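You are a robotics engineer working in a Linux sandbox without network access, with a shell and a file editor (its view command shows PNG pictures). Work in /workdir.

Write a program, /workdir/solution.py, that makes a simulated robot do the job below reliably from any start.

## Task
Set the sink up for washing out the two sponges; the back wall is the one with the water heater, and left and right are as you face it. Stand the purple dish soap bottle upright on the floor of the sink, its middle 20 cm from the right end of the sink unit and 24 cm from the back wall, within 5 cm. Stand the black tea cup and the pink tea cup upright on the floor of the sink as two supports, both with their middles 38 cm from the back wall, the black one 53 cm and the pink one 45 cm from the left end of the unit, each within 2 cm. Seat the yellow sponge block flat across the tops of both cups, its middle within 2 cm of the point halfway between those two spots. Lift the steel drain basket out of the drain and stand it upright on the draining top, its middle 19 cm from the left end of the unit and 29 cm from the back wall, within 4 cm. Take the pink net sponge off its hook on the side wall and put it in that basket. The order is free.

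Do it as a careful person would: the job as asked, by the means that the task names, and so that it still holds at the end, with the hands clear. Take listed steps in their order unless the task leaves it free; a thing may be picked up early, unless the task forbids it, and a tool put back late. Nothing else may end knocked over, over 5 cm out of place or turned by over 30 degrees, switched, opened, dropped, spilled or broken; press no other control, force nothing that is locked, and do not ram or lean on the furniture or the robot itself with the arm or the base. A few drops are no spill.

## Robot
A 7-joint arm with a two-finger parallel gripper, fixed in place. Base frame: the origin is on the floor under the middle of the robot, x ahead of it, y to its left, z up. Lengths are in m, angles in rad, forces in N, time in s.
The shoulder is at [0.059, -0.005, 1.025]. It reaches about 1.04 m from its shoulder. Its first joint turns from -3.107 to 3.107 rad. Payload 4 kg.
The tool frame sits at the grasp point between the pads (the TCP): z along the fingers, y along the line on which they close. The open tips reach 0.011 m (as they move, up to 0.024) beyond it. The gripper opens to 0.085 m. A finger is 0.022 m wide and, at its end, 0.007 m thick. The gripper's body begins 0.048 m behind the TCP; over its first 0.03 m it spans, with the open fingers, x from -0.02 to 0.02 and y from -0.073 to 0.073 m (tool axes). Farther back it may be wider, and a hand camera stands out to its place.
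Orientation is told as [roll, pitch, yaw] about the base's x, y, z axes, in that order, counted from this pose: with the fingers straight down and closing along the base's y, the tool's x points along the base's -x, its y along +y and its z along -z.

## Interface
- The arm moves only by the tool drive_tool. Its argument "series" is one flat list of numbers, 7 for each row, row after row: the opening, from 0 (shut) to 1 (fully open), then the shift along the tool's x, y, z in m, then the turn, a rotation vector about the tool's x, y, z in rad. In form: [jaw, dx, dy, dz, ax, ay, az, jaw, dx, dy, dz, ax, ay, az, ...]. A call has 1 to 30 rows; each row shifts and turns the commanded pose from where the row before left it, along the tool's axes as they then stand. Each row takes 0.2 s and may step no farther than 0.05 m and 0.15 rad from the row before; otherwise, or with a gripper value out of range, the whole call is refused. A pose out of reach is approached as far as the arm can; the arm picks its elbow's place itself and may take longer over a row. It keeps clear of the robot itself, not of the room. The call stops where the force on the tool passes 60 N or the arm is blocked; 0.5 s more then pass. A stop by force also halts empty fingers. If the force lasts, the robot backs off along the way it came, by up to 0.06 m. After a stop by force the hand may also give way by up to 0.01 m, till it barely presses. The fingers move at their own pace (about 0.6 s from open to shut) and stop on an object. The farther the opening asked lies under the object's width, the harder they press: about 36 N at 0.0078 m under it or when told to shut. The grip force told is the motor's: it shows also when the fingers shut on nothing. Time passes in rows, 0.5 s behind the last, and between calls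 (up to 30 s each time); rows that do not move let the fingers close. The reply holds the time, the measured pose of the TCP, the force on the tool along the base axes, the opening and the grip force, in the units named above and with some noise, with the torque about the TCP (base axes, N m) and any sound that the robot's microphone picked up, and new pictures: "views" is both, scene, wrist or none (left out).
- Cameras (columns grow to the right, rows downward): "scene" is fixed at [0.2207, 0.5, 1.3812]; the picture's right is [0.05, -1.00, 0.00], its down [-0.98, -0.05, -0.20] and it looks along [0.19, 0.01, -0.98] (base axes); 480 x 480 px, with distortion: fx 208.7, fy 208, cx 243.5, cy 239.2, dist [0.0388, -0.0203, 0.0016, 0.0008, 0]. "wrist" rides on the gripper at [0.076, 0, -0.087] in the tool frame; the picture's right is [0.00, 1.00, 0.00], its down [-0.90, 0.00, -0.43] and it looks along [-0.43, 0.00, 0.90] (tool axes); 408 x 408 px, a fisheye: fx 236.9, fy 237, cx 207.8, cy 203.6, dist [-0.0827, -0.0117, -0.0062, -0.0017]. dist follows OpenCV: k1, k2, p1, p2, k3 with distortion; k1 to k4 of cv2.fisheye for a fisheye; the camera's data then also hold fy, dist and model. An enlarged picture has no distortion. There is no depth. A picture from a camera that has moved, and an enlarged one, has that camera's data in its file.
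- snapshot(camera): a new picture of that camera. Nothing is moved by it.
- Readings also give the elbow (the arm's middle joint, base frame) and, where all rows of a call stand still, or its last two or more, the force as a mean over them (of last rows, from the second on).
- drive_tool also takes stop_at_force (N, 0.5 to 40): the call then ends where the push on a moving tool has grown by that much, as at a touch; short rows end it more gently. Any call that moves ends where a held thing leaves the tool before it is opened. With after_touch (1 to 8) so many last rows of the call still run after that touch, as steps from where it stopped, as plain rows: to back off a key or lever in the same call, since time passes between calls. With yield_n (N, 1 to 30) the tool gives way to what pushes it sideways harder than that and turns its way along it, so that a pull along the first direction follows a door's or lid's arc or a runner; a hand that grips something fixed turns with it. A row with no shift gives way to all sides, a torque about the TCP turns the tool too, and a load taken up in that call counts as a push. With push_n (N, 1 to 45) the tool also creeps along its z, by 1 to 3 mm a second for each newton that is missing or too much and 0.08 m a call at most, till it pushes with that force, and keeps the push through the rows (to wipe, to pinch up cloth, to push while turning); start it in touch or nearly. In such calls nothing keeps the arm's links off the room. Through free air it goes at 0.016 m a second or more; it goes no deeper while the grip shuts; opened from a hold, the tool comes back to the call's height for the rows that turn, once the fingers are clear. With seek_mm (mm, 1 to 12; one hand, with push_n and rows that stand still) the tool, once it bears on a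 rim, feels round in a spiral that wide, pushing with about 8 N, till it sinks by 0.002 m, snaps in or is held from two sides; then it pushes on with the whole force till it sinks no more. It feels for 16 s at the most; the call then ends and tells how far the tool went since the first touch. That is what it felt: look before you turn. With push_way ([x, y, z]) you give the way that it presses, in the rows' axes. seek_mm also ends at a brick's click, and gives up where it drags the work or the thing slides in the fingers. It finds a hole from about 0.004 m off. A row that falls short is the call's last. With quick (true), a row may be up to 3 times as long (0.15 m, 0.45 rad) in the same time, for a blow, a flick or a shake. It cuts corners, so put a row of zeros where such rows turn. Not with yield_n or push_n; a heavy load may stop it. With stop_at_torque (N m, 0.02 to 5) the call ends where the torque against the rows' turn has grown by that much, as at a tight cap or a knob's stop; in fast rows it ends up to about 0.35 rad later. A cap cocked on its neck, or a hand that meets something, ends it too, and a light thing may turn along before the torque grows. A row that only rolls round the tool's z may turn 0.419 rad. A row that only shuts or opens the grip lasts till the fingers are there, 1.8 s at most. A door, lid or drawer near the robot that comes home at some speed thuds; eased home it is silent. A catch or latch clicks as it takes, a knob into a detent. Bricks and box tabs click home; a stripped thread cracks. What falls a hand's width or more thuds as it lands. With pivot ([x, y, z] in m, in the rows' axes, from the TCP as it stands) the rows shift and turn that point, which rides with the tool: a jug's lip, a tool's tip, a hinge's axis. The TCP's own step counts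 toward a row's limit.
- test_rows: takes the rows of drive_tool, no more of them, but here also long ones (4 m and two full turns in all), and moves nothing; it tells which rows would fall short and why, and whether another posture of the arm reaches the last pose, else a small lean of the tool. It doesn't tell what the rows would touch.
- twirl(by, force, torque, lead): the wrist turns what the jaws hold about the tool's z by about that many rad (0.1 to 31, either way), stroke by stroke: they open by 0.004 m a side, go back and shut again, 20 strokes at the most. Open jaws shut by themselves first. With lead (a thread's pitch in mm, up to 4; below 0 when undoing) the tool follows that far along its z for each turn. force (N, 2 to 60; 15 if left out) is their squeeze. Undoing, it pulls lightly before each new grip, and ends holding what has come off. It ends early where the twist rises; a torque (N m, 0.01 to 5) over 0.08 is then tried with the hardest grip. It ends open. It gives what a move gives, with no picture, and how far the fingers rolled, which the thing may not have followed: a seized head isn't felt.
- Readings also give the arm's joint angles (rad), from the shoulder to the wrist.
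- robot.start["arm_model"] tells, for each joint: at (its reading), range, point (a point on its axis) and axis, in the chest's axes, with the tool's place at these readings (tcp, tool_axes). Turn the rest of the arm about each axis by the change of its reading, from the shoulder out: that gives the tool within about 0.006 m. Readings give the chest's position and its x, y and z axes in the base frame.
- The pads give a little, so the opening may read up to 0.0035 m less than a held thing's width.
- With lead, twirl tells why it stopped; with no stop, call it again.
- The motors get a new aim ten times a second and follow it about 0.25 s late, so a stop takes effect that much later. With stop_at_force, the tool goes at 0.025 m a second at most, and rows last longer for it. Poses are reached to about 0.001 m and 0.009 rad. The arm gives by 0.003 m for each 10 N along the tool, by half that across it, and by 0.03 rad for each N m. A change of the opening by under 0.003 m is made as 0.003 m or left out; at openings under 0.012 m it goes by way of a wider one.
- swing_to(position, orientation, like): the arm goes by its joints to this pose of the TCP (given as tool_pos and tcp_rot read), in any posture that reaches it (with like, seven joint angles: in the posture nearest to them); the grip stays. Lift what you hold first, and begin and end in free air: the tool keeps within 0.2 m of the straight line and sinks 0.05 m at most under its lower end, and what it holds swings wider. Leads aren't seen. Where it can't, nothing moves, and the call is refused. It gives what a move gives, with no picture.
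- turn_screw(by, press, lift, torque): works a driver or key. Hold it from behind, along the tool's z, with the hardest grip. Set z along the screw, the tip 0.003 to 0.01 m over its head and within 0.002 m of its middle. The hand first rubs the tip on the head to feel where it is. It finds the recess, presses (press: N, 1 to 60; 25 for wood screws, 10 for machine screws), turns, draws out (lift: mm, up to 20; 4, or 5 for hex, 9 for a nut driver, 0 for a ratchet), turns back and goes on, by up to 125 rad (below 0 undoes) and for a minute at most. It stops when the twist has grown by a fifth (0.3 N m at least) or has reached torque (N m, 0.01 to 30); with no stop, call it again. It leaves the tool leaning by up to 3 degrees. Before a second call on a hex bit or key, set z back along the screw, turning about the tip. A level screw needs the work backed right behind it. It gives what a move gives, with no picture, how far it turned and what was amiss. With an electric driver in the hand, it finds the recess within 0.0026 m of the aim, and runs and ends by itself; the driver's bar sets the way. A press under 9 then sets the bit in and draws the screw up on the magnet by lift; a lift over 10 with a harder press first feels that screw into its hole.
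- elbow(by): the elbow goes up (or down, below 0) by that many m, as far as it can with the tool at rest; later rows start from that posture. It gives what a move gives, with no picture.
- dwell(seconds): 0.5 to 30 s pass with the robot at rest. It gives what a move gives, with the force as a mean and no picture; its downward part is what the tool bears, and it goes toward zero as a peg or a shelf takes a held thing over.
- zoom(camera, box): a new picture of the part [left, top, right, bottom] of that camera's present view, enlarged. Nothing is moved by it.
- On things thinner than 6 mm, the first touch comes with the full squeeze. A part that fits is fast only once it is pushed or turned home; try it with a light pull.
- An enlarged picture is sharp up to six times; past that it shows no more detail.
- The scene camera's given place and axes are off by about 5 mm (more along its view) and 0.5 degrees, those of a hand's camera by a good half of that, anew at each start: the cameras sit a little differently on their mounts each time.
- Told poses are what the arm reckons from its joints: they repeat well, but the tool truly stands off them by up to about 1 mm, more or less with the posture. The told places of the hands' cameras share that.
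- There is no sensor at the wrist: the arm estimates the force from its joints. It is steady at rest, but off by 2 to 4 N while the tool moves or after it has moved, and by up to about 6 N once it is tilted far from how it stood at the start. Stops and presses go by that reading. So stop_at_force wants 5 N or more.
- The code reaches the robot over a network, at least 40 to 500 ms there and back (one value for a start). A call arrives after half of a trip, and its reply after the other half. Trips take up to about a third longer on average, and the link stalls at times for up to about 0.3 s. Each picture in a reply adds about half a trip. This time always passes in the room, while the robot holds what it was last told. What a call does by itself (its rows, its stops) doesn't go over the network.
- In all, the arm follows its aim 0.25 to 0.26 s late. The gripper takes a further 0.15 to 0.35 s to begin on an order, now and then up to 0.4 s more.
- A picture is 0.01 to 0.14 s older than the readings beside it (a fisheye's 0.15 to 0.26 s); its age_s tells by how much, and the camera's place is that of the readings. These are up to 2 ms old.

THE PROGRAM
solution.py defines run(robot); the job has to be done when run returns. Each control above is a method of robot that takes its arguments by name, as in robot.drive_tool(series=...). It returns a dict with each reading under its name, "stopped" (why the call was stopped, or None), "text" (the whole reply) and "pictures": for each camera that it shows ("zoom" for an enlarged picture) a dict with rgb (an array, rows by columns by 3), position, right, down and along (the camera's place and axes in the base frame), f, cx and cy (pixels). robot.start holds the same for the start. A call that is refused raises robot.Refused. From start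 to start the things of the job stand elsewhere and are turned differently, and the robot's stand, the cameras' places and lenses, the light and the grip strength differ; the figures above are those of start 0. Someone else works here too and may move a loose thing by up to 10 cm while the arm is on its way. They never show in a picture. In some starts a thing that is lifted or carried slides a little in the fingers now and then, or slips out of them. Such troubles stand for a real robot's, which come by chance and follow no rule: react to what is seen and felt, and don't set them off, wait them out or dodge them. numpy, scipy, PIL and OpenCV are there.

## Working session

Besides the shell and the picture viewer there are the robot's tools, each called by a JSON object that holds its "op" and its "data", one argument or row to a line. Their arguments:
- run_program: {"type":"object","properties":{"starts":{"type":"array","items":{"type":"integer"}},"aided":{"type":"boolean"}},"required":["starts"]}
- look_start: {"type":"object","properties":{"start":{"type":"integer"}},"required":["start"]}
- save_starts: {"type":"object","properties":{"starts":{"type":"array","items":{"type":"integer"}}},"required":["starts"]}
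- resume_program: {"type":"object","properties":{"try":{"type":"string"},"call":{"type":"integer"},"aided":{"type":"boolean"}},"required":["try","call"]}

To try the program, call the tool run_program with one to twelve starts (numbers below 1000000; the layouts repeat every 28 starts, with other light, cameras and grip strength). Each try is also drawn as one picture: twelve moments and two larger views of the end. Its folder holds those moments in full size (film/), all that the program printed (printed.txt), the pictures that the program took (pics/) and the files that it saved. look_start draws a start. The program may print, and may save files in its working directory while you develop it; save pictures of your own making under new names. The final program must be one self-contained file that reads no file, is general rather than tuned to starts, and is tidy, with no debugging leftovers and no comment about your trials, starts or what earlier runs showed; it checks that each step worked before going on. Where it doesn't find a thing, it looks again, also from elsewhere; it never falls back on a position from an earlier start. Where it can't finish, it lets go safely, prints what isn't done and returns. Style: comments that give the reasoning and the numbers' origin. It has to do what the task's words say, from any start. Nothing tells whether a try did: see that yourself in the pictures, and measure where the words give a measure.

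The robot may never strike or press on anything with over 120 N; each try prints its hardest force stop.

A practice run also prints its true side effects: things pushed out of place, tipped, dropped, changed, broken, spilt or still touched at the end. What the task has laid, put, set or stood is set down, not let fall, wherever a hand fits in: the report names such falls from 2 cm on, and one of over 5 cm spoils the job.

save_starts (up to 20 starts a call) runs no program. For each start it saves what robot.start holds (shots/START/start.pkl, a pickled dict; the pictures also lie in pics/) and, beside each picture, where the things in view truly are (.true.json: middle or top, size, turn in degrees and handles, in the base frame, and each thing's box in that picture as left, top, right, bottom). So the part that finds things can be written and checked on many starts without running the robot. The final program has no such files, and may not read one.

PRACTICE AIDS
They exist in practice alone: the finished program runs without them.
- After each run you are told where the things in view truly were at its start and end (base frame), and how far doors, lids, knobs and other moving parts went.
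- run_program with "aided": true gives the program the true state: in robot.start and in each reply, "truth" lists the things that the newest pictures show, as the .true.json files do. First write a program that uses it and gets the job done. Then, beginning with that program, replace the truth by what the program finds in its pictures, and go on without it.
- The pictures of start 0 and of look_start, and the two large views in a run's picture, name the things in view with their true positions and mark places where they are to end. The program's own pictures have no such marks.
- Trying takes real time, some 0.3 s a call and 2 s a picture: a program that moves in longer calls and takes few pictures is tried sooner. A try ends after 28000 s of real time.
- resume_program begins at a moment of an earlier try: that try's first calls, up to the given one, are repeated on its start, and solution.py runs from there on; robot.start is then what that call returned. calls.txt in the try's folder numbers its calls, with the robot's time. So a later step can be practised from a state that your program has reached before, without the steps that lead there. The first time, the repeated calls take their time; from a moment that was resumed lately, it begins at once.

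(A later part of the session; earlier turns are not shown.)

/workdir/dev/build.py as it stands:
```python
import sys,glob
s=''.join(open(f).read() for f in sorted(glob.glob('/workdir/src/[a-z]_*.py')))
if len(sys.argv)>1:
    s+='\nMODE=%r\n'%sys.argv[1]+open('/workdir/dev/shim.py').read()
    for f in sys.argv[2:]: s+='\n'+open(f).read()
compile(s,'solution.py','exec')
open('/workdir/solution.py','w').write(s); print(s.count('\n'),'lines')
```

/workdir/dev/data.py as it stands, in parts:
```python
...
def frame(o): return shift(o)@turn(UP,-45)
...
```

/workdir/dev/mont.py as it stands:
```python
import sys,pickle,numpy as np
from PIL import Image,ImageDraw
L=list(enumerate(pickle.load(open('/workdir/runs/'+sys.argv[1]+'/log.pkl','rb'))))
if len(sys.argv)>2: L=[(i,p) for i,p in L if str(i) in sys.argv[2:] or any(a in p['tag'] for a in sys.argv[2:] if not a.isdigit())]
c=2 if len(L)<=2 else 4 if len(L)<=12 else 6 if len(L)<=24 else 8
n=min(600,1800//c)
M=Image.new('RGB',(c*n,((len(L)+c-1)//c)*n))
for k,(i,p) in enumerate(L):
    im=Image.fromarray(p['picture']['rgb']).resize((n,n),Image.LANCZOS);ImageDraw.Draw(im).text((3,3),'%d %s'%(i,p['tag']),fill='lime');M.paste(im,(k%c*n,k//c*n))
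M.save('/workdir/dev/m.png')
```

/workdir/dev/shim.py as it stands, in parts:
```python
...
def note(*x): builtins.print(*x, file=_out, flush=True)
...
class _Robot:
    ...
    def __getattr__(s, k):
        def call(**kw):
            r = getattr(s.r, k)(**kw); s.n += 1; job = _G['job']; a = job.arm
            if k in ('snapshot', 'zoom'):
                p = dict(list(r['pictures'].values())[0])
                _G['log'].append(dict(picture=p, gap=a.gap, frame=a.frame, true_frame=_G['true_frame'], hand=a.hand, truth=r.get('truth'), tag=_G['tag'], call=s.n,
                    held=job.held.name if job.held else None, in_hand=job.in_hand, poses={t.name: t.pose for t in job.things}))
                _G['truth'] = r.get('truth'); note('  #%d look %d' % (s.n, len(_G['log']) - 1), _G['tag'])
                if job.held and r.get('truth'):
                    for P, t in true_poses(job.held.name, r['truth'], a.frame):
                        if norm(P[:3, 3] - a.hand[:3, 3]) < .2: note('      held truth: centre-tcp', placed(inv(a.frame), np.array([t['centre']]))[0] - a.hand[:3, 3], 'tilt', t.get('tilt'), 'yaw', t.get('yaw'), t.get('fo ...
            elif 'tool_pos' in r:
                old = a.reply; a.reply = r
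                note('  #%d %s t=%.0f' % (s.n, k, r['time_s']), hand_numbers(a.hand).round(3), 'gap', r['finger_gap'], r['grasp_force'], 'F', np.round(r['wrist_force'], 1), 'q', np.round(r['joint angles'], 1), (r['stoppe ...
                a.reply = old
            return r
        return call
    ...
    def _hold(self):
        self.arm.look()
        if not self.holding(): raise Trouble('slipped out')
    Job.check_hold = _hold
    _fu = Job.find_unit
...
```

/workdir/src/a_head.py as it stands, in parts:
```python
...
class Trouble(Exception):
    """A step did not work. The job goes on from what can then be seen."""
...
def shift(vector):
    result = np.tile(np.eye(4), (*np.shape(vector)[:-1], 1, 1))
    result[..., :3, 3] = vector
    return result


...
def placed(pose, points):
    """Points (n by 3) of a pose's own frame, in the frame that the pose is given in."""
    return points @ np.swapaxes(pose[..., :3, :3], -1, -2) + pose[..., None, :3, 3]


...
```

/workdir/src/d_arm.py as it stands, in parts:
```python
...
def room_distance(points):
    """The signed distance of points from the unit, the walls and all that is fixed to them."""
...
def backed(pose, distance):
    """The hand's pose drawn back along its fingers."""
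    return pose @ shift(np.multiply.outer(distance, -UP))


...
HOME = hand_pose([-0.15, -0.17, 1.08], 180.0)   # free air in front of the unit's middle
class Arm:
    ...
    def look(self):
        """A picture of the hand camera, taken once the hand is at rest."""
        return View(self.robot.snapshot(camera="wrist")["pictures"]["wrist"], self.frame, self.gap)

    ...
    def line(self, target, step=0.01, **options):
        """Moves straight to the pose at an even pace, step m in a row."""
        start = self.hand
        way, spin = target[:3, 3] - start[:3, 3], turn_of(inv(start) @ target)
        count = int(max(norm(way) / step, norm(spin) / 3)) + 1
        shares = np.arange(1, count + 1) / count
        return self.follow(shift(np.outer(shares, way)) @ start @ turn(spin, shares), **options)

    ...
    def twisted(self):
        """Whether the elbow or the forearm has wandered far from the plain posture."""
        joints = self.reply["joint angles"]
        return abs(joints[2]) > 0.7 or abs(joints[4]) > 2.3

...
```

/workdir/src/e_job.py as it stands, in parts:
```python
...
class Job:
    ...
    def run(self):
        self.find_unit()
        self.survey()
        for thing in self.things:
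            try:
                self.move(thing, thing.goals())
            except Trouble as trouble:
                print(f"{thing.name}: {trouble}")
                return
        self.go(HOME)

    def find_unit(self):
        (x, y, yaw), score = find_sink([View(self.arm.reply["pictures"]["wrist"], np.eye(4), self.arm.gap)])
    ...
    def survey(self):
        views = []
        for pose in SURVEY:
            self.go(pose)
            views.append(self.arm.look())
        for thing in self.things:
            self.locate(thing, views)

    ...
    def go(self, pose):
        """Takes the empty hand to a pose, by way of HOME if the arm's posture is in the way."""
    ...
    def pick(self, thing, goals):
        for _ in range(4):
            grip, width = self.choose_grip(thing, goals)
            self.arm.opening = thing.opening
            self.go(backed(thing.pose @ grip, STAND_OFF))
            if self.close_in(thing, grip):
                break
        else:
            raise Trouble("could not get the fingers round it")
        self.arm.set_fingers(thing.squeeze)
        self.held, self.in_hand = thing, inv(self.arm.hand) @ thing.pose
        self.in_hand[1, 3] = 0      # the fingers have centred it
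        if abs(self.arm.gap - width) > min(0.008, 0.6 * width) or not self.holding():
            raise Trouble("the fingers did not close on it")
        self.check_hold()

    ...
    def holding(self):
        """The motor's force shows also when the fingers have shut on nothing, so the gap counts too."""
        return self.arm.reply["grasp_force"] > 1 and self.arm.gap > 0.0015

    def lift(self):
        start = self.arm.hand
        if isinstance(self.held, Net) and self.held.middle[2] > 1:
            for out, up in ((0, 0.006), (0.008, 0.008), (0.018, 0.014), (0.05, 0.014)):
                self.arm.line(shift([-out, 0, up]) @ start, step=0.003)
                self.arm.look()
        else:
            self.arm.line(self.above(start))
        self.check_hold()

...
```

```bash
cd /workdir; sed -n '/^lift soap/,$p' runs/010_start6/out.txt | grep -v '   at \|^close_in\|^pick' | cut -c1-190; python dev/mont.py 010_start6
```

```text
lift soap bottle
  #17 drive_tool t=41 [ -0.592  -0.048   0.974 176.954  40.107  -0.333] gap 0.0401 40.7 F [ 1.   1.3 -6.3] q [ 1.   0.8 -0.7  1.2 -0.1  0.7  1. ] 
  #18 look 7 lift:soap bottle
      held truth: centre-tcp [-0.008  -0.0009 -0.0392] tilt 0 yaw 132.0 [0.84, 1.029]
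carry soap bottle
  #19 drive_tool t=47 [ -0.205  -0.012   0.941 141.351  41.23   -3.623] gap 0.0401 40.6 F [-0.6  1.  -4.7] q [ 0.1  0.6 -0.9  1.9 -0.3  0.3  1.2] 
  #20 drive_tool t=51 [  0.155   0.061   0.813 104.939  40.164  -0.19 ] gap 0.0401 40.9 F [-1.7  1.9 -4.3] q [-0.2  1.  -0.6  1.6 -0.3  0.3  1.2] 
  #21 look 8 carry:soap bottle
      held truth: centre-tcp [-0.003   0.0075 -0.0466] tilt 1 yaw 60.0 [0.671, 0.862]
set_down soap bottle
  #22 drive_tool t=52 [  0.155   0.061   0.813 104.939  40.164  -0.19 ] gap 0.0401 40.5 F [-1.8  2.  -4.2] q [-0.2  1.  -0.6  1.6 -0.3  0.3  1.2] 
  #23 drive_tool t=56 [  0.156   0.062   0.781 104.677  40.222  -0.523] gap 0.0401 40.4 F [-0.3  1.6 -2.7] q [-0.2  1.  -0.6  1.6 -0.3  0.2  1.3] stopped in row 16: the force on the tool cha
let_go soap bottle
  #24 drive_tool t=59 [  0.155   0.061   0.781 104.656  40.222  -0.571] gap 0.0853 0.1 F [-1.2 -0.4 -2.7] q [-0.2  1.  -0.6  1.6 -0.3  0.2  1.3] 
  #25 drive_tool t=61 [  0.169   0.004   0.85  104.656  40.222  -0.571] gap 0.0853 0.1 F [ 0.3  2.5 -1.8] q [-0.4  0.9 -0.7  1.7 -0.3  0.3  1.3] 
  #26 look 9 move:soap bottle
move pink cup
  #27 drive_tool t=67 [ -0.36   -0.111   0.941 149.828  25.096   0.   ] gap 0.0853 0.0 F [ 1.1  1.5 -1.2] q [ 0.8  0.4 -0.5  1.9 -0.1  0.5  0.7] 
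  #28 look 10 close_in:pink cup
  #29 drive_tool t=70 [ -0.377  -0.101   0.9   150.312  25.21    0.107] gap 0.0853 0.1 F [-1.6  0.2 -0.5] q [ 0.8  0.5 -0.5  1.9 -0.   0.4  0.6] 
  #30 look 11 close_in:pink cup
  #31 drive_tool t=72 [ -0.393  -0.09    0.86  149.821  24.695   0.215] gap 0.0853 0.0 F [-0.6 -0.3  0. ] q [ 0.9  0.6 -0.4  1.9 -0.   0.4  0.6] 
  #32 look 12 close_in:pink cup
  #33 drive_tool t=75 [ -0.394  -0.09    0.86  149.796  24.694   0.107] gap 0.0636 40.6 F [-0.6  0.3 -0.3] q [ 0.9  0.6 -0.4  1.9 -0.   0.4  0.6] 
  #34 look 13 pick:pink cup
      held truth: centre-tcp [-0.177  -0.0323 -0.021 ] tilt 0 yaw 157.0 [0.8, 0.878]
      held truth: centre-tcp [-0.0016  0.0002 -0.021 ] tilt 0 yaw -45.0 [0.8, 0.878]
lift pink cup
  #35 drive_tool t=77 [ -0.393  -0.091   0.901 149.738  24.694   0.107] gap 0.0636 40.4 F [-0.6  0.5 -5. ] q [ 0.9  0.5 -0.4  1.8 -0.   0.5  0.6] 
  #36 look 14 lift:pink cup
      held truth: centre-tcp [-0.0031  0.0001 -0.0217] tilt 0 yaw -45.0 [0.84, 0.919]
carry pink cup
  #37 drive_tool t=81 [ -0.185  -0.07    0.739 150.076  24.924  -0.161] gap 0.0636 40.1 F [-0.6  0.4 -0.7] q [ 0.3  0.9 -0.5  2.   0.1  0.2  1.1] 
  #38 look 15 carry:pink cup
      held truth: centre-tcp [-0.0021  0.001  -0.0203] tilt 0 yaw -45.0 [0.679, 0.758]
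set_down pink cup
  #39 drive_tool t=82 [ -0.184  -0.071   0.74  149.915  24.523   0.376] gap 0.0636 40.6 F [-0.6  0.2 -2.7] q [ 0.3  0.9 -0.5  2.   0.1  0.2  1.1] 
  #40 drive_tool t=86 [ -0.183  -0.071   0.7   149.713  24.694  -0.   ] gap 0.0636 40.8 F [0.5 0.7 0. ] q [ 0.4  1.  -0.5  2.   0.1  0.1  1.1] stopped in row 18: the force on the tool change
let_go pink cup
  #41 drive_tool t=88 [ -0.183  -0.071   0.7   149.713  24.694  -0.   ] gap 0.0853 0.1 F [0.5 1.  0.1] q [ 0.4  1.  -0.5  2.   0.1  0.1  1.1] 
  #42 drive_tool t=90 [ -0.15   -0.092   0.782 149.688  24.694  -0.107] gap 0.0853 0.0 F [ 0.4  1.3 -4.5] q [ 0.2  0.8 -0.6  2.   0.1  0.3  1.1] 
  #43 look 16 move:pink cup
move black cup
  #44 drive_tool t=96 [ -0.543  -0.15    0.941 135.026  24.924   0.161] gap 0.0853 0.1 F [ 0.3  1.3 -2.5] q [ 1.6  0.5  0.   1.7  0.   0.6 -0.1] 
  #45 look 17 close_in:black cup
  #46 drive_tool t=98 [ -0.556  -0.136   0.901 135.026  24.924   0.161] gap 0.0853 0.0 F [-0.1  0.1  0.2] q [ 1.6  0.6  0.   1.6  0.   0.5 -0.1] 
  #47 look 18 close_in:black cup
  #48 drive_tool t=101 [ -0.569  -0.123   0.859 135.064  25.21   -0.161] gap 0.0853 0.1 F [-1.7  0.5  0.2] q [ 1.6  0.7  0.   1.6  0.1  0.4 -0.1] 
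  #49 look 19 close_in:black cup
  #50 drive_tool t=104 [ -0.569  -0.123   0.86  135.064  25.21   -0.161] gap 0.0632 40.6 F [-1.   0.1 -1.5] q [ 1.6  0.7  0.   1.6  0.1  0.4 -0.1] 
  #51 look 20 pick:black cup
      held truth: centre-tcp [-0.0021  0.0011 -0.0206] tilt 0 yaw 157.0 [0.8, 0.878]
lift black cup
  #52 drive_tool t=106 [ -0.568  -0.123   0.9   135.064  25.21   -0.161] gap 0.0632 40.5 F [ 0.1  0.9 -5.1] q [ 1.6  0.6  0.   1.6  0.1  0.5 -0.1] 
  #53 look 21 lift:black cup
      held truth: centre-tcp [-0.0022  0.0008 -0.0207] tilt 0 yaw 157.0 [0.84, 0.918]
carry black cup
  #54 drive_tool t=112 [ -0.103  -0.074   0.779 149.821  25.325  -0.268] gap 0.0632 40.3 F [-1.3  1.2 -0.7] q [ 0.1  0.8 -0.6  1.9  0.1  0.4  1.3] 
  #55 look 22 carry:black cup
      held truth: centre-tcp [-0.0027  0.001  -0.0204] tilt 0 yaw 172.0 [0.72, 0.798]
      held truth: centre-tcp [-0.0826  0.0031 -0.1004] tilt 0 yaw -45.0 [0.64, 0.718]
set_down black cup
  #56 drive_tool t=113 [ -0.103  -0.072   0.78  150.236  24.981  -0.214] gap 0.0632 40.8 F [-0.9  0.6 -2.3] q [ 0.1  0.8 -0.6  1.9  0.1  0.4  1.2] 
  #57 drive_tool t=120 [ -0.103  -0.073   0.703 150.164  25.497  -0.267] gap 0.0632 41.1 F [ 0.2  2.1 -1.7] q [ 0.1  1.  -0.6  1.9  0.1  0.2  1.3] 
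  #58 drive_tool t=122 [ -0.103  -0.072   0.7   150.178  24.981  -0.214] gap 0.0632 40.4 F [-0.7  1.8  0. ] q [ 0.1  1.  -0.5  1.9  0.1  0.2  1.3] stopped in row 5: the force on the tool cha
let_go black cup
  #59 drive_tool t=124 [ -0.103  -0.072   0.7   150.178  24.981  -0.214] gap 0.0853 0.0 F [-0.5  2.4 -0.3] q [ 0.1  1.  -0.5  1.9  0.1  0.2  1.3] 
  #60 drive_tool t=126 [ -0.07   -0.091   0.781 150.178  24.981  -0.214] gap 0.0853 0.0 F [-0.6  2.2 -2.9] q [-0.   0.8 -0.7  1.9  0.1  0.4  1.3] 
  #61 look 23 move:black cup
move drain basket
  #62 drive_tool t=133 [ 0.012  0.022  0.716 20.1    0.    17.017] gap 0.0296 0.1 F [-2.   2.1 -2.6] q [ 0.6  0.9  0.1  1.7 -0.7  0.4 -0.3] 
  #63 look 24 close_in:drain basket
  #64 drive_tool t=135 [ 0.008  0.033  0.674 19.699  0.    16.902] gap 0.0296 0.0 F [-1.   1.2 -0.9] q [ 0.6  1.   0.1  1.6 -0.8  0.4 -0.3] 
  #65 look 25 close_in:drain basket
  #66 drive_tool t=138 [ 0.003  0.046  0.631 20.197 -0.116 16.788] gap 0.0296 0.1 F [-1.6  0.9 -1.2] q [ 0.6  1.1  0.1  1.5 -0.8  0.3 -0.3] 
  #67 look 26 close_in:drain basket
  #68 drive_tool t=140 [ 0.003  0.047  0.631 20.171 -0.291 17.303] gap 0.0037 36.8 F [ 1.   0.1 -1.2] q [ 0.5  1.1  0.   1.5 -0.8  0.3 -0.3] 
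  #69 look 27 pick:drain basket
      held truth: centre-tcp [-0.001   0.0023 -0.0427] tilt 0 yaw -25.0 [0.549, 0.626]
lift drain basket
  #70 drive_tool t=143 [ 0.003  0.047  0.73  20.197 -0.116 16.902] gap 0.0037 36.5 F [-0.6 -0.2 -3. ] q [ 0.6  0.9  0.2  1.6 -0.7  0.5 -0.4] 
  #71 look 28 lift:drain basket
      held truth: centre-tcp [-0.0006  0.0025 -0.0423] tilt 0 yaw -25.0 [0.649, 0.727]
carry drain basket
  #72 drive_tool t=149 [-0.425  0.009  0.917 60.085 -0.116 17.532] gap 0.0037 36.5 F [ 0.   0.8 -2. ] q [ 1.3  0.7  0.2  1.3 -0.4  0.9 -0.7] 
  #73 look 29 carry:drain basket
      held truth: centre-tcp [-0.0001  0.0006 -0.0427] tilt 3 yaw 15.0 [0.832, 0.917]
set_down drain basket
  #74 drive_tool t=151 [-0.424  0.006  0.916 59.945 -0.291 16.959] gap 0.0037 36.2 F [-0.1  1.9 -2.5] q [ 1.3  0.7  0.2  1.3 -0.4  0.9 -0.7] 
  #75 drive_tool t=155 [-0.425  0.007  0.88  60.371 -0.116 17.934] gap 0.0037 36.3 F [-1.4  1.  -0.7] q [ 1.3  0.8  0.2  1.3 -0.4  0.8 -0.7] stopped in row 18: the force on the tool changed 
let_go drain basket
  #76 drive_tool t=157 [-0.425  0.007  0.881 60.354 -0.233 17.361] gap 0.0299 0.0 F [-0.8  0.7 -2. ] q [ 1.3  0.8  0.2  1.3 -0.4  0.9 -0.7] 
  #77 drive_tool t=159 [-0.4   -0.006  0.967 60.372 -0.116 17.475] gap 0.0299 0.0 F [ 0.   1.5 -3.3] q [ 1.3  0.6  0.2  1.3 -0.4  1.  -0.7] 
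  #78 look 30 move:drain basket
move net sponge
  #79 drive_tool t=166 [ 0.247 -0.082  1.23   5.269 59.702  0.07 ] gap 0.0853 0.0 F [-0.4  1.3 -0.7] q [ 1.2  0.4  1.   1.4  0.6  1.  -1.3] 
  #80 look 31 close_in:net sponge
  #81 drive_tool t=168 [ 0.284 -0.078  1.211  4.987 59.989 -0.347] gap 0.0853 0.1 F [-0.6  0.7  0.2] q [ 1.1  0.5  1.   1.4  0.6  0.9 -1.3] 
  #82 look 32 close_in:net sponge
  #83 drive_tool t=171 [ 0.323 -0.076  1.189  4.648 59.989  0.139] gap 0.0853 0.1 F [-0.9 -0.4 -1. ] q [ 1.   0.5  0.9  1.4  0.6  0.8 -1.2] 
  #84 look 33 close_in:net sponge
  #85 drive_tool t=174 [ 0.323 -0.076  1.19   4.436 59.989  0.277] gap 0.0405 7.1 F [-2.2 -1.   2.1] q [ 1.   0.5  0.9  1.4  0.6  0.8 -1.2] 
  #86 look 34 pick:net sponge
      held truth: centre-tcp [ 0.0068  0.0013 -0.0266] tilt 2 yaw -40.0 [1.089, 1.237]
lift net sponge
  #87 drive_tool t=175 [ 0.323 -0.075  1.194  4.566 59.989  0.173] gap 0.0405 7.6 F [ 0.6 -0.4 -3.2] q [ 1.   0.5  0.9  1.4  0.6  0.8 -1.2] 
  #88 look 35 lift:net sponge
      held truth: centre-tcp [ 0.007   0.0012 -0.0269] tilt 1 yaw -40.0 [1.094, 1.241]
  #89 drive_tool t=177 [ 0.314 -0.076  1.197  4.681 59.989  0.173] gap 0.0405 6.9 F [ 0.6 -0.9 -1.5] q [ 1.   0.5  0.9  1.4  0.6  0.9 -1.2] 
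  #90 look 36 lift:net sponge
      held truth: centre-tcp [ 0.007   0.0015 -0.0274] tilt 1 yaw -40.0 [1.097, 1.244]
  #91 drive_tool t=179 [ 0.305 -0.077  1.204  4.632 60.046  0.242] gap 0.0405 7.8 F [ 0.8 -0.2 -2.3] q [ 1.1  0.5  0.9  1.4  0.6  0.9 -1.2] 
  #92 look 37 lift:net sponge
      held truth: centre-tcp [ 0.0069  0.0013 -0.0272] tilt 1 yaw -40.0 [1.104, 1.251]
  #93 drive_tool t=182 [ 0.273 -0.076  1.203  4.566 59.989  0.173] gap 0.0405 7.2 F [ 1.8 -1.  -1.7] q [ 1.1  0.5  1.   1.4  0.6  0.9 -1.3] 
  #94 look 38 lift:net sponge
      held truth: centre-tcp [ 0.0069  0.0012 -0.0264] tilt 1 yaw -40.0 [1.103, 1.25]
  #95 look 39 lift:net sponge
      held truth: centre-tcp [ 0.0069  0.0012 -0.0264] tilt 1 yaw -40.0 [1.103, 1.25]
carry net sponge
  #96 drive_tool t=187 [-0.06  -0.043  1.125 77.079 51.969  0.691] gap 0.0405 7.3 F [-0.3  0.1 -1.8] q [ 1.8 -0.1  0.9  2.1  0.9  0.4 -1. ] 
  #97 drive_tool t=196 [ -0.4    -0.007   0.997 149.258  59.818   0.487] gap 0.0405 7.1 F [ 0.6  0.4 -0.9] q [ 0.2  0.9 -1.2  1.9 -0.4  0.   1.3] 
  #98 look 40 carry:net sponge
      held truth: centre-tcp [-0.0071  0.0024 -0.0264] tilt 1 yaw 104.0 [0.897, 1.044]
set_down net sponge
  #99 drive_tool t=197 [ -0.4    -0.007   0.997 149.711  60.219   0.414] gap 0.0405 7.1 F [ 0.7  1.7 -2.3] q [ 0.2  0.9 -1.2  1.9 -0.4  0.   1.3] 
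  #100 drive_tool t=203 [ -0.4    -0.007   0.925 149.539  59.989  -0.243] gap 0.0405 7.9 F [ 0.1  2.2 -0.8] q [ 0.3  1.1 -1.2  2.  -0.3 -0.2  1.4] 
  #101 drive_tool t=206 [ -0.4    -0.007   0.903 149.658  59.703   0.488] gap 0.0405 7.3 F [-0.7  0.5 -1.6] q [ 0.3  1.1 -1.1  2.  -0.3 -0.2  1.4] stopped in row 11: the force on the tool ch
let_go net sponge
  #102 drive_tool t=209 [ -0.4    -0.006   0.903 149.593  59.818   0.417] gap 0.0853 0.2 F [-1.3  2.3 -2.6] q [ 0.3  1.1 -1.1  2.  -0.3 -0.2  1.4] 
  #103 drive_tool t=211 [ -0.332  -0.046   0.949 149.559  59.703   0.384] gap 0.0853 0.1 F [ 0.4  2.6 -3.6] q [ 0.   1.  -1.2  2.1 -0.3 -0.   1.4] 
  #104 look 41 move:net sponge
move yellow sponge
  #105 drive_tool t=215 [ -0.15   -0.17    1.08  179.794   0.115   0.115] gap 0.0853 0.0 F [-0.9  0.3 -2.1] q [ 0.2  0.3 -0.9  1.5  0.2  1.4  1.2] 
  #106 swing_to t=218 [ -0.15   -0.17    1.08  180.08   -0.115  -0.115] gap 0.0853 0.0 F [-0.2  0.6 -1.2] q [ 0.9  0.2 -0.   1.6  0.   1.4  1.4] 
  #107 drive_tool t=222 [  0.124  -0.081   0.754 180.137   0.      0.229] gap 0.0853 0.1 F [-1.1  1.   0.1] q [ 0.4  0.8  0.   1.6 -0.   0.7  2.1] 
  #108 look 42 close_in:yellow sponge
  #109 drive_tool t=225 [  0.123  -0.08    0.71  180.481   0.172  -0.   ] gap 0.0853 0.2 F [-0.4  0.5 -0.5] q [ 0.3  0.9  0.   1.6 -0.   0.6  2.1] 
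  #110 look 43 close_in:yellow sponge
  #111 drive_tool t=228 [  0.124  -0.08    0.665 180.481  -0.115  -0.286] gap 0.0853 0.2 F [ 1.2  0.2 -0.4] q [ 0.3  1.   0.   1.6 -0.   0.5  2.1] 
  #112 look 44 close_in:yellow sponge
  #113 drive_tool t=230 [  0.124  -0.079   0.667 180.539  -0.115  -0.401] gap 0.0456 6.7 F [-0.8  0.9  0.7] q [ 0.3  1.   0.   1.6 -0.   0.5  2.1] 
  #114 look 45 pick:yellow sponge
      held truth: centre-tcp [ 0.0001  0.0001 -0.0117] tilt None yaw None None
lift yellow sponge
  #115 drive_tool t=232 [  0.124  -0.079   0.705 180.481  -0.115  -0.286] gap 0.0456 5.9 F [-0.5  0.9 -4. ] q [ 0.3  0.9  0.   1.6 -0.   0.6  2.1] 
  #116 look 46 lift:yellow sponge
      held truth: centre-tcp [ 0.0001  0.0002 -0.0154] tilt None yaw None None
carry yellow sponge
  #117 drive_tool t=237 [ -0.144  -0.071   0.785 180.195  -0.057  -0.115] gap 0.0456 5.9 F [ 1.   0.2 -1.5] q [ 0.9  0.7  0.1  1.7 -0.1  0.7  1.6] 
  #118 look 47 carry:yellow sponge
      held truth: centre-tcp [ 0.0002 -0.0011 -0.0146] tilt None yaw None None
set_down yellow sponge
  #119 drive_tool t=238 [ -0.144  -0.072   0.784 180.08   -0.     -0.688] gap 0.0456 6.0 F [ 0.3 -0.5 -0.6] q [ 0.9  0.7  0.1  1.8 -0.1  0.7  1.6] 
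  #120 drive_tool t=242 [ -0.145  -0.071   0.744 180.197  -0.401  -0.516] gap 0.0456 6.8 F [-1.3  0.8  3.2] q [ 0.9  0.8  0.1  1.8 -0.1  0.6  1.6] 
let_go yellow sponge
  #121 drive_tool t=244 [ -0.144  -0.071   0.742 180.197  -0.401  -0.516] gap 0.0853 0.1 F [-0.1  1.1 -0.9] q [ 0.9  0.8  0.1  1.8 -0.1  0.6  1.6] 
  #122 drive_tool t=246 [ -0.145  -0.071   0.832 180.197  -0.401  -0.516] gap 0.0853 0.0 F [ 0.3  0.4 -2.1] q [ 0.9  0.6  0.1  1.7 -0.1  0.8  1.6] 
  #123 look 48 move:yellow sponge
  #124 drive_tool t=249 [ -0.149  -0.169   1.081 180.08   -0.      0.115] gap 0.0853 0.1 F [-0.2  1.9 -2.9] q [ 1.   0.2  0.1  1.6 -0.   1.4  1.5] 
cpu 9.528408525
```

View /workdir/dev/m.png

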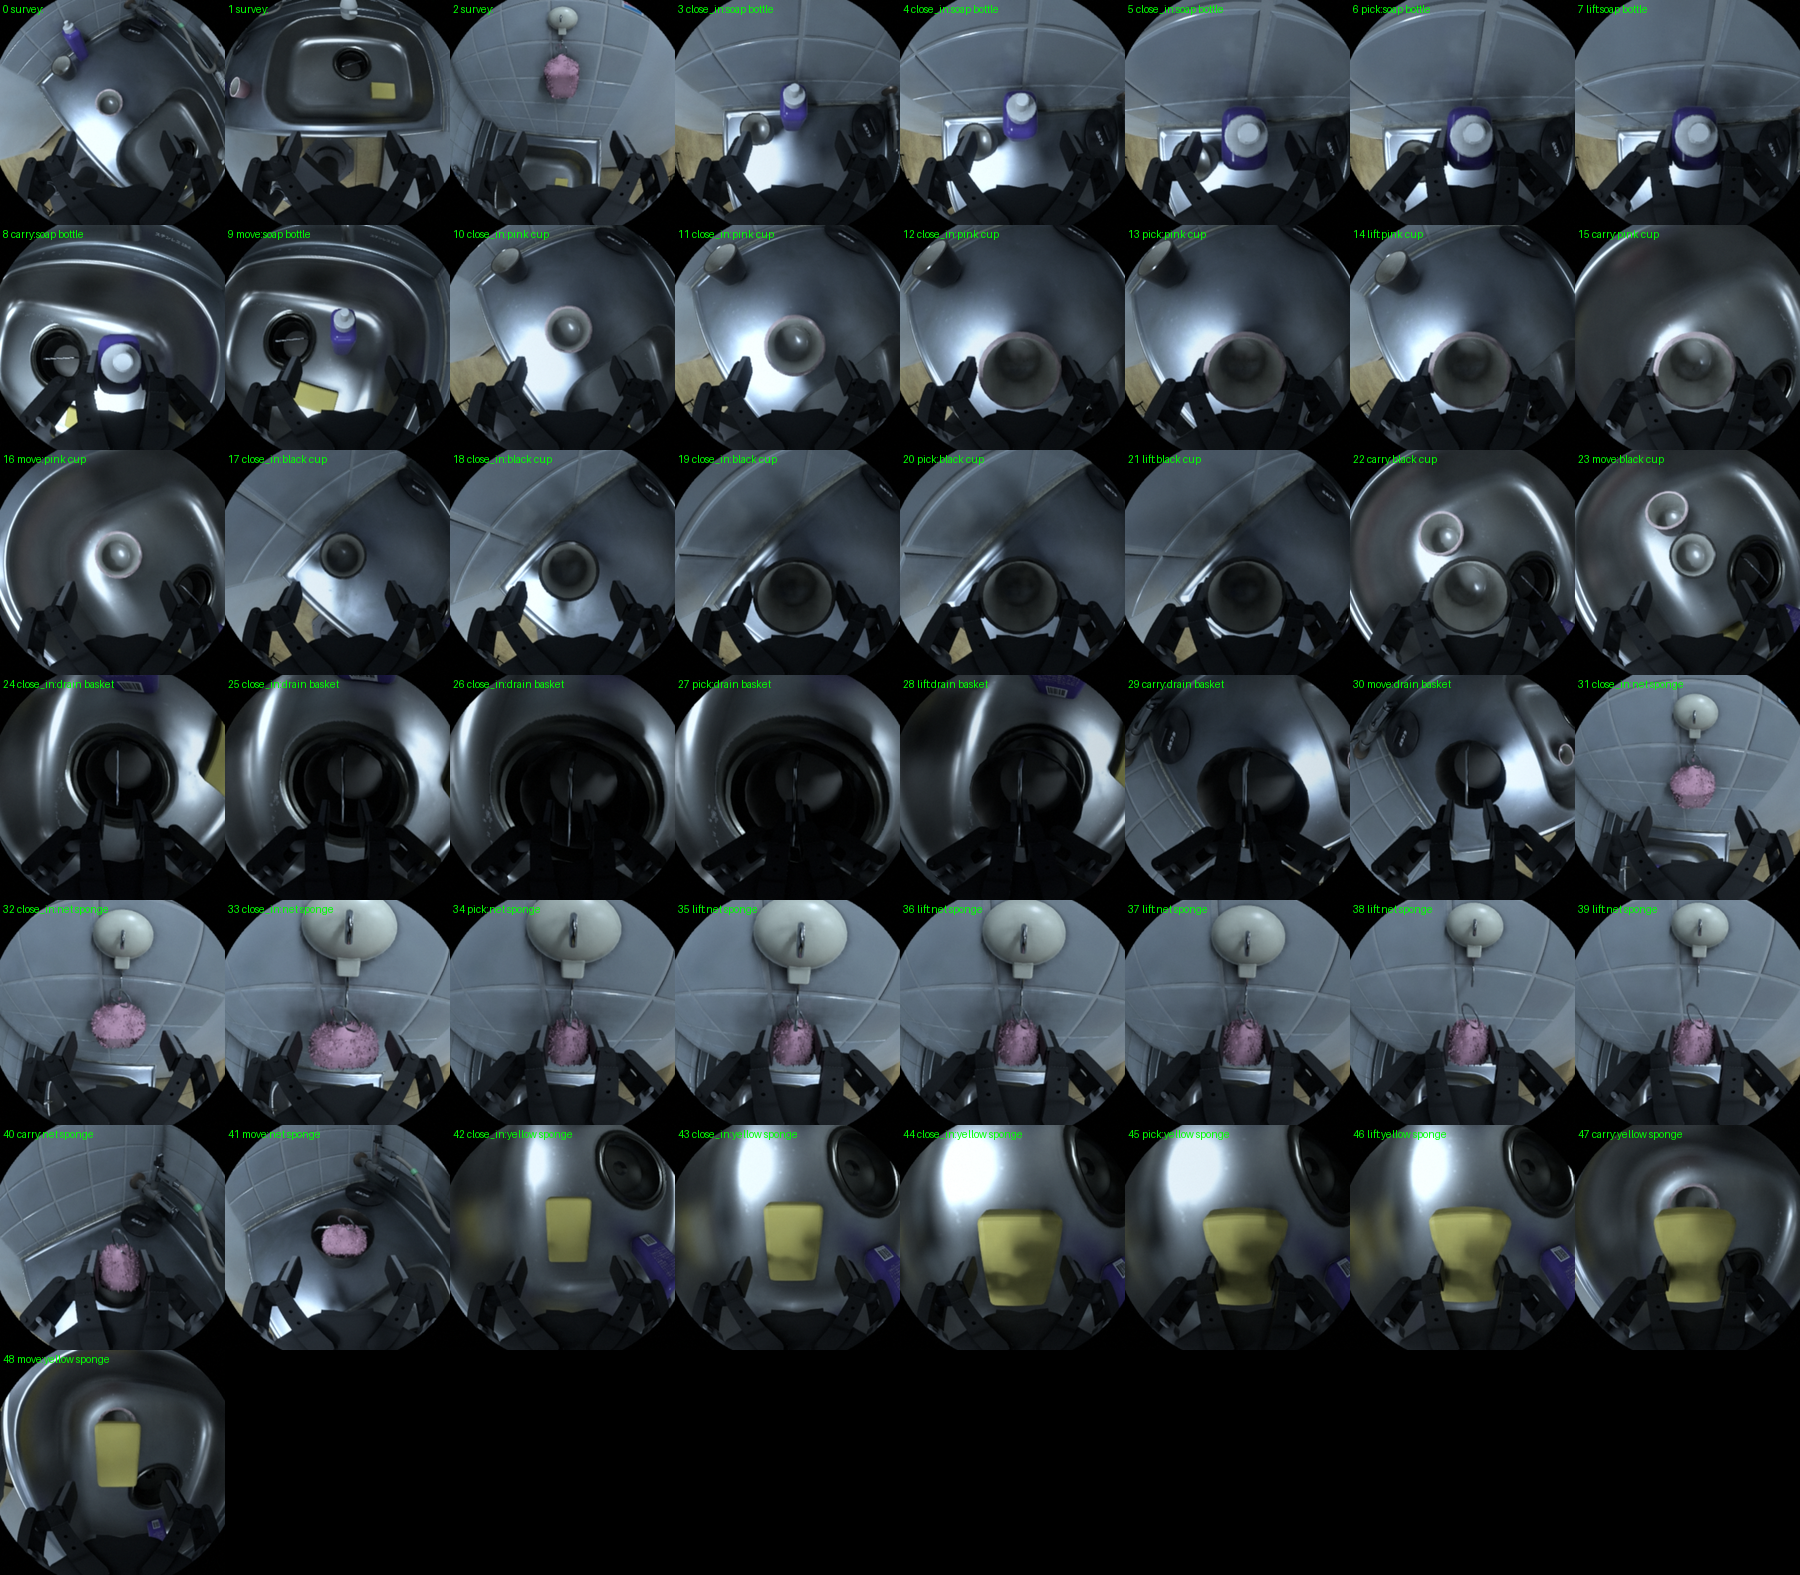

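```bash
cd /workdir; python - <<'E'
s=open('src/e_job.py').read()
s=s.replace("self.in_hand[1, 3] = 0      # the fingers have centred it","self.in_hand[1, 3] = inv(grip)[1, 3]        # the fingers have centred it")
s=s.replace("""                self.arm.line(shift([-out, 0, up]) @ start, step=0.003)
                self.arm.look()
""","""                self.arm.line(shift([-out, 0, up]) @ start, step=0.003)
""")
s=s.replace("""        self.go(HOME)

""","""        self.survey()
        self.go(HOME)

""")
open('src/e_job.py','w').write(s)
s=open('src/d_arm.py').read()
s=s.replace("abs(joints[2]) > 0.7","abs(joints[2]) > 0.45")
open('src/d_arm.py','w').write(s)
s=open('dev/shim.py').read()
s=s.replace("""                a.reply = old
""","""                E = placed(inv(a.frame), np.array([r['elbow']]))[0]; W = backed(a.hand, .31)[:3, 3]
                c = (room_distance(E + np.linspace(0, 1, 8)[:, None] * (W - E)) - .05).min()
                if c < .06 and a.frame[0, 3]: note('      ARM NEAR %.3f' % c, 'elbow', E.round(2), 'wrist', W.round(2))
                a.reply = old
""")
s=s.replace("if not self.holding(): raise Trouble('slipped out')","if not self.holding():\n            self.arm.robot.dwell(seconds=1); self.arm.look(); raise Trouble('slipped out')")
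open('dev/shim.py','w').write(s)
E
python dev/build.py truth
```

```text
977 lines
```

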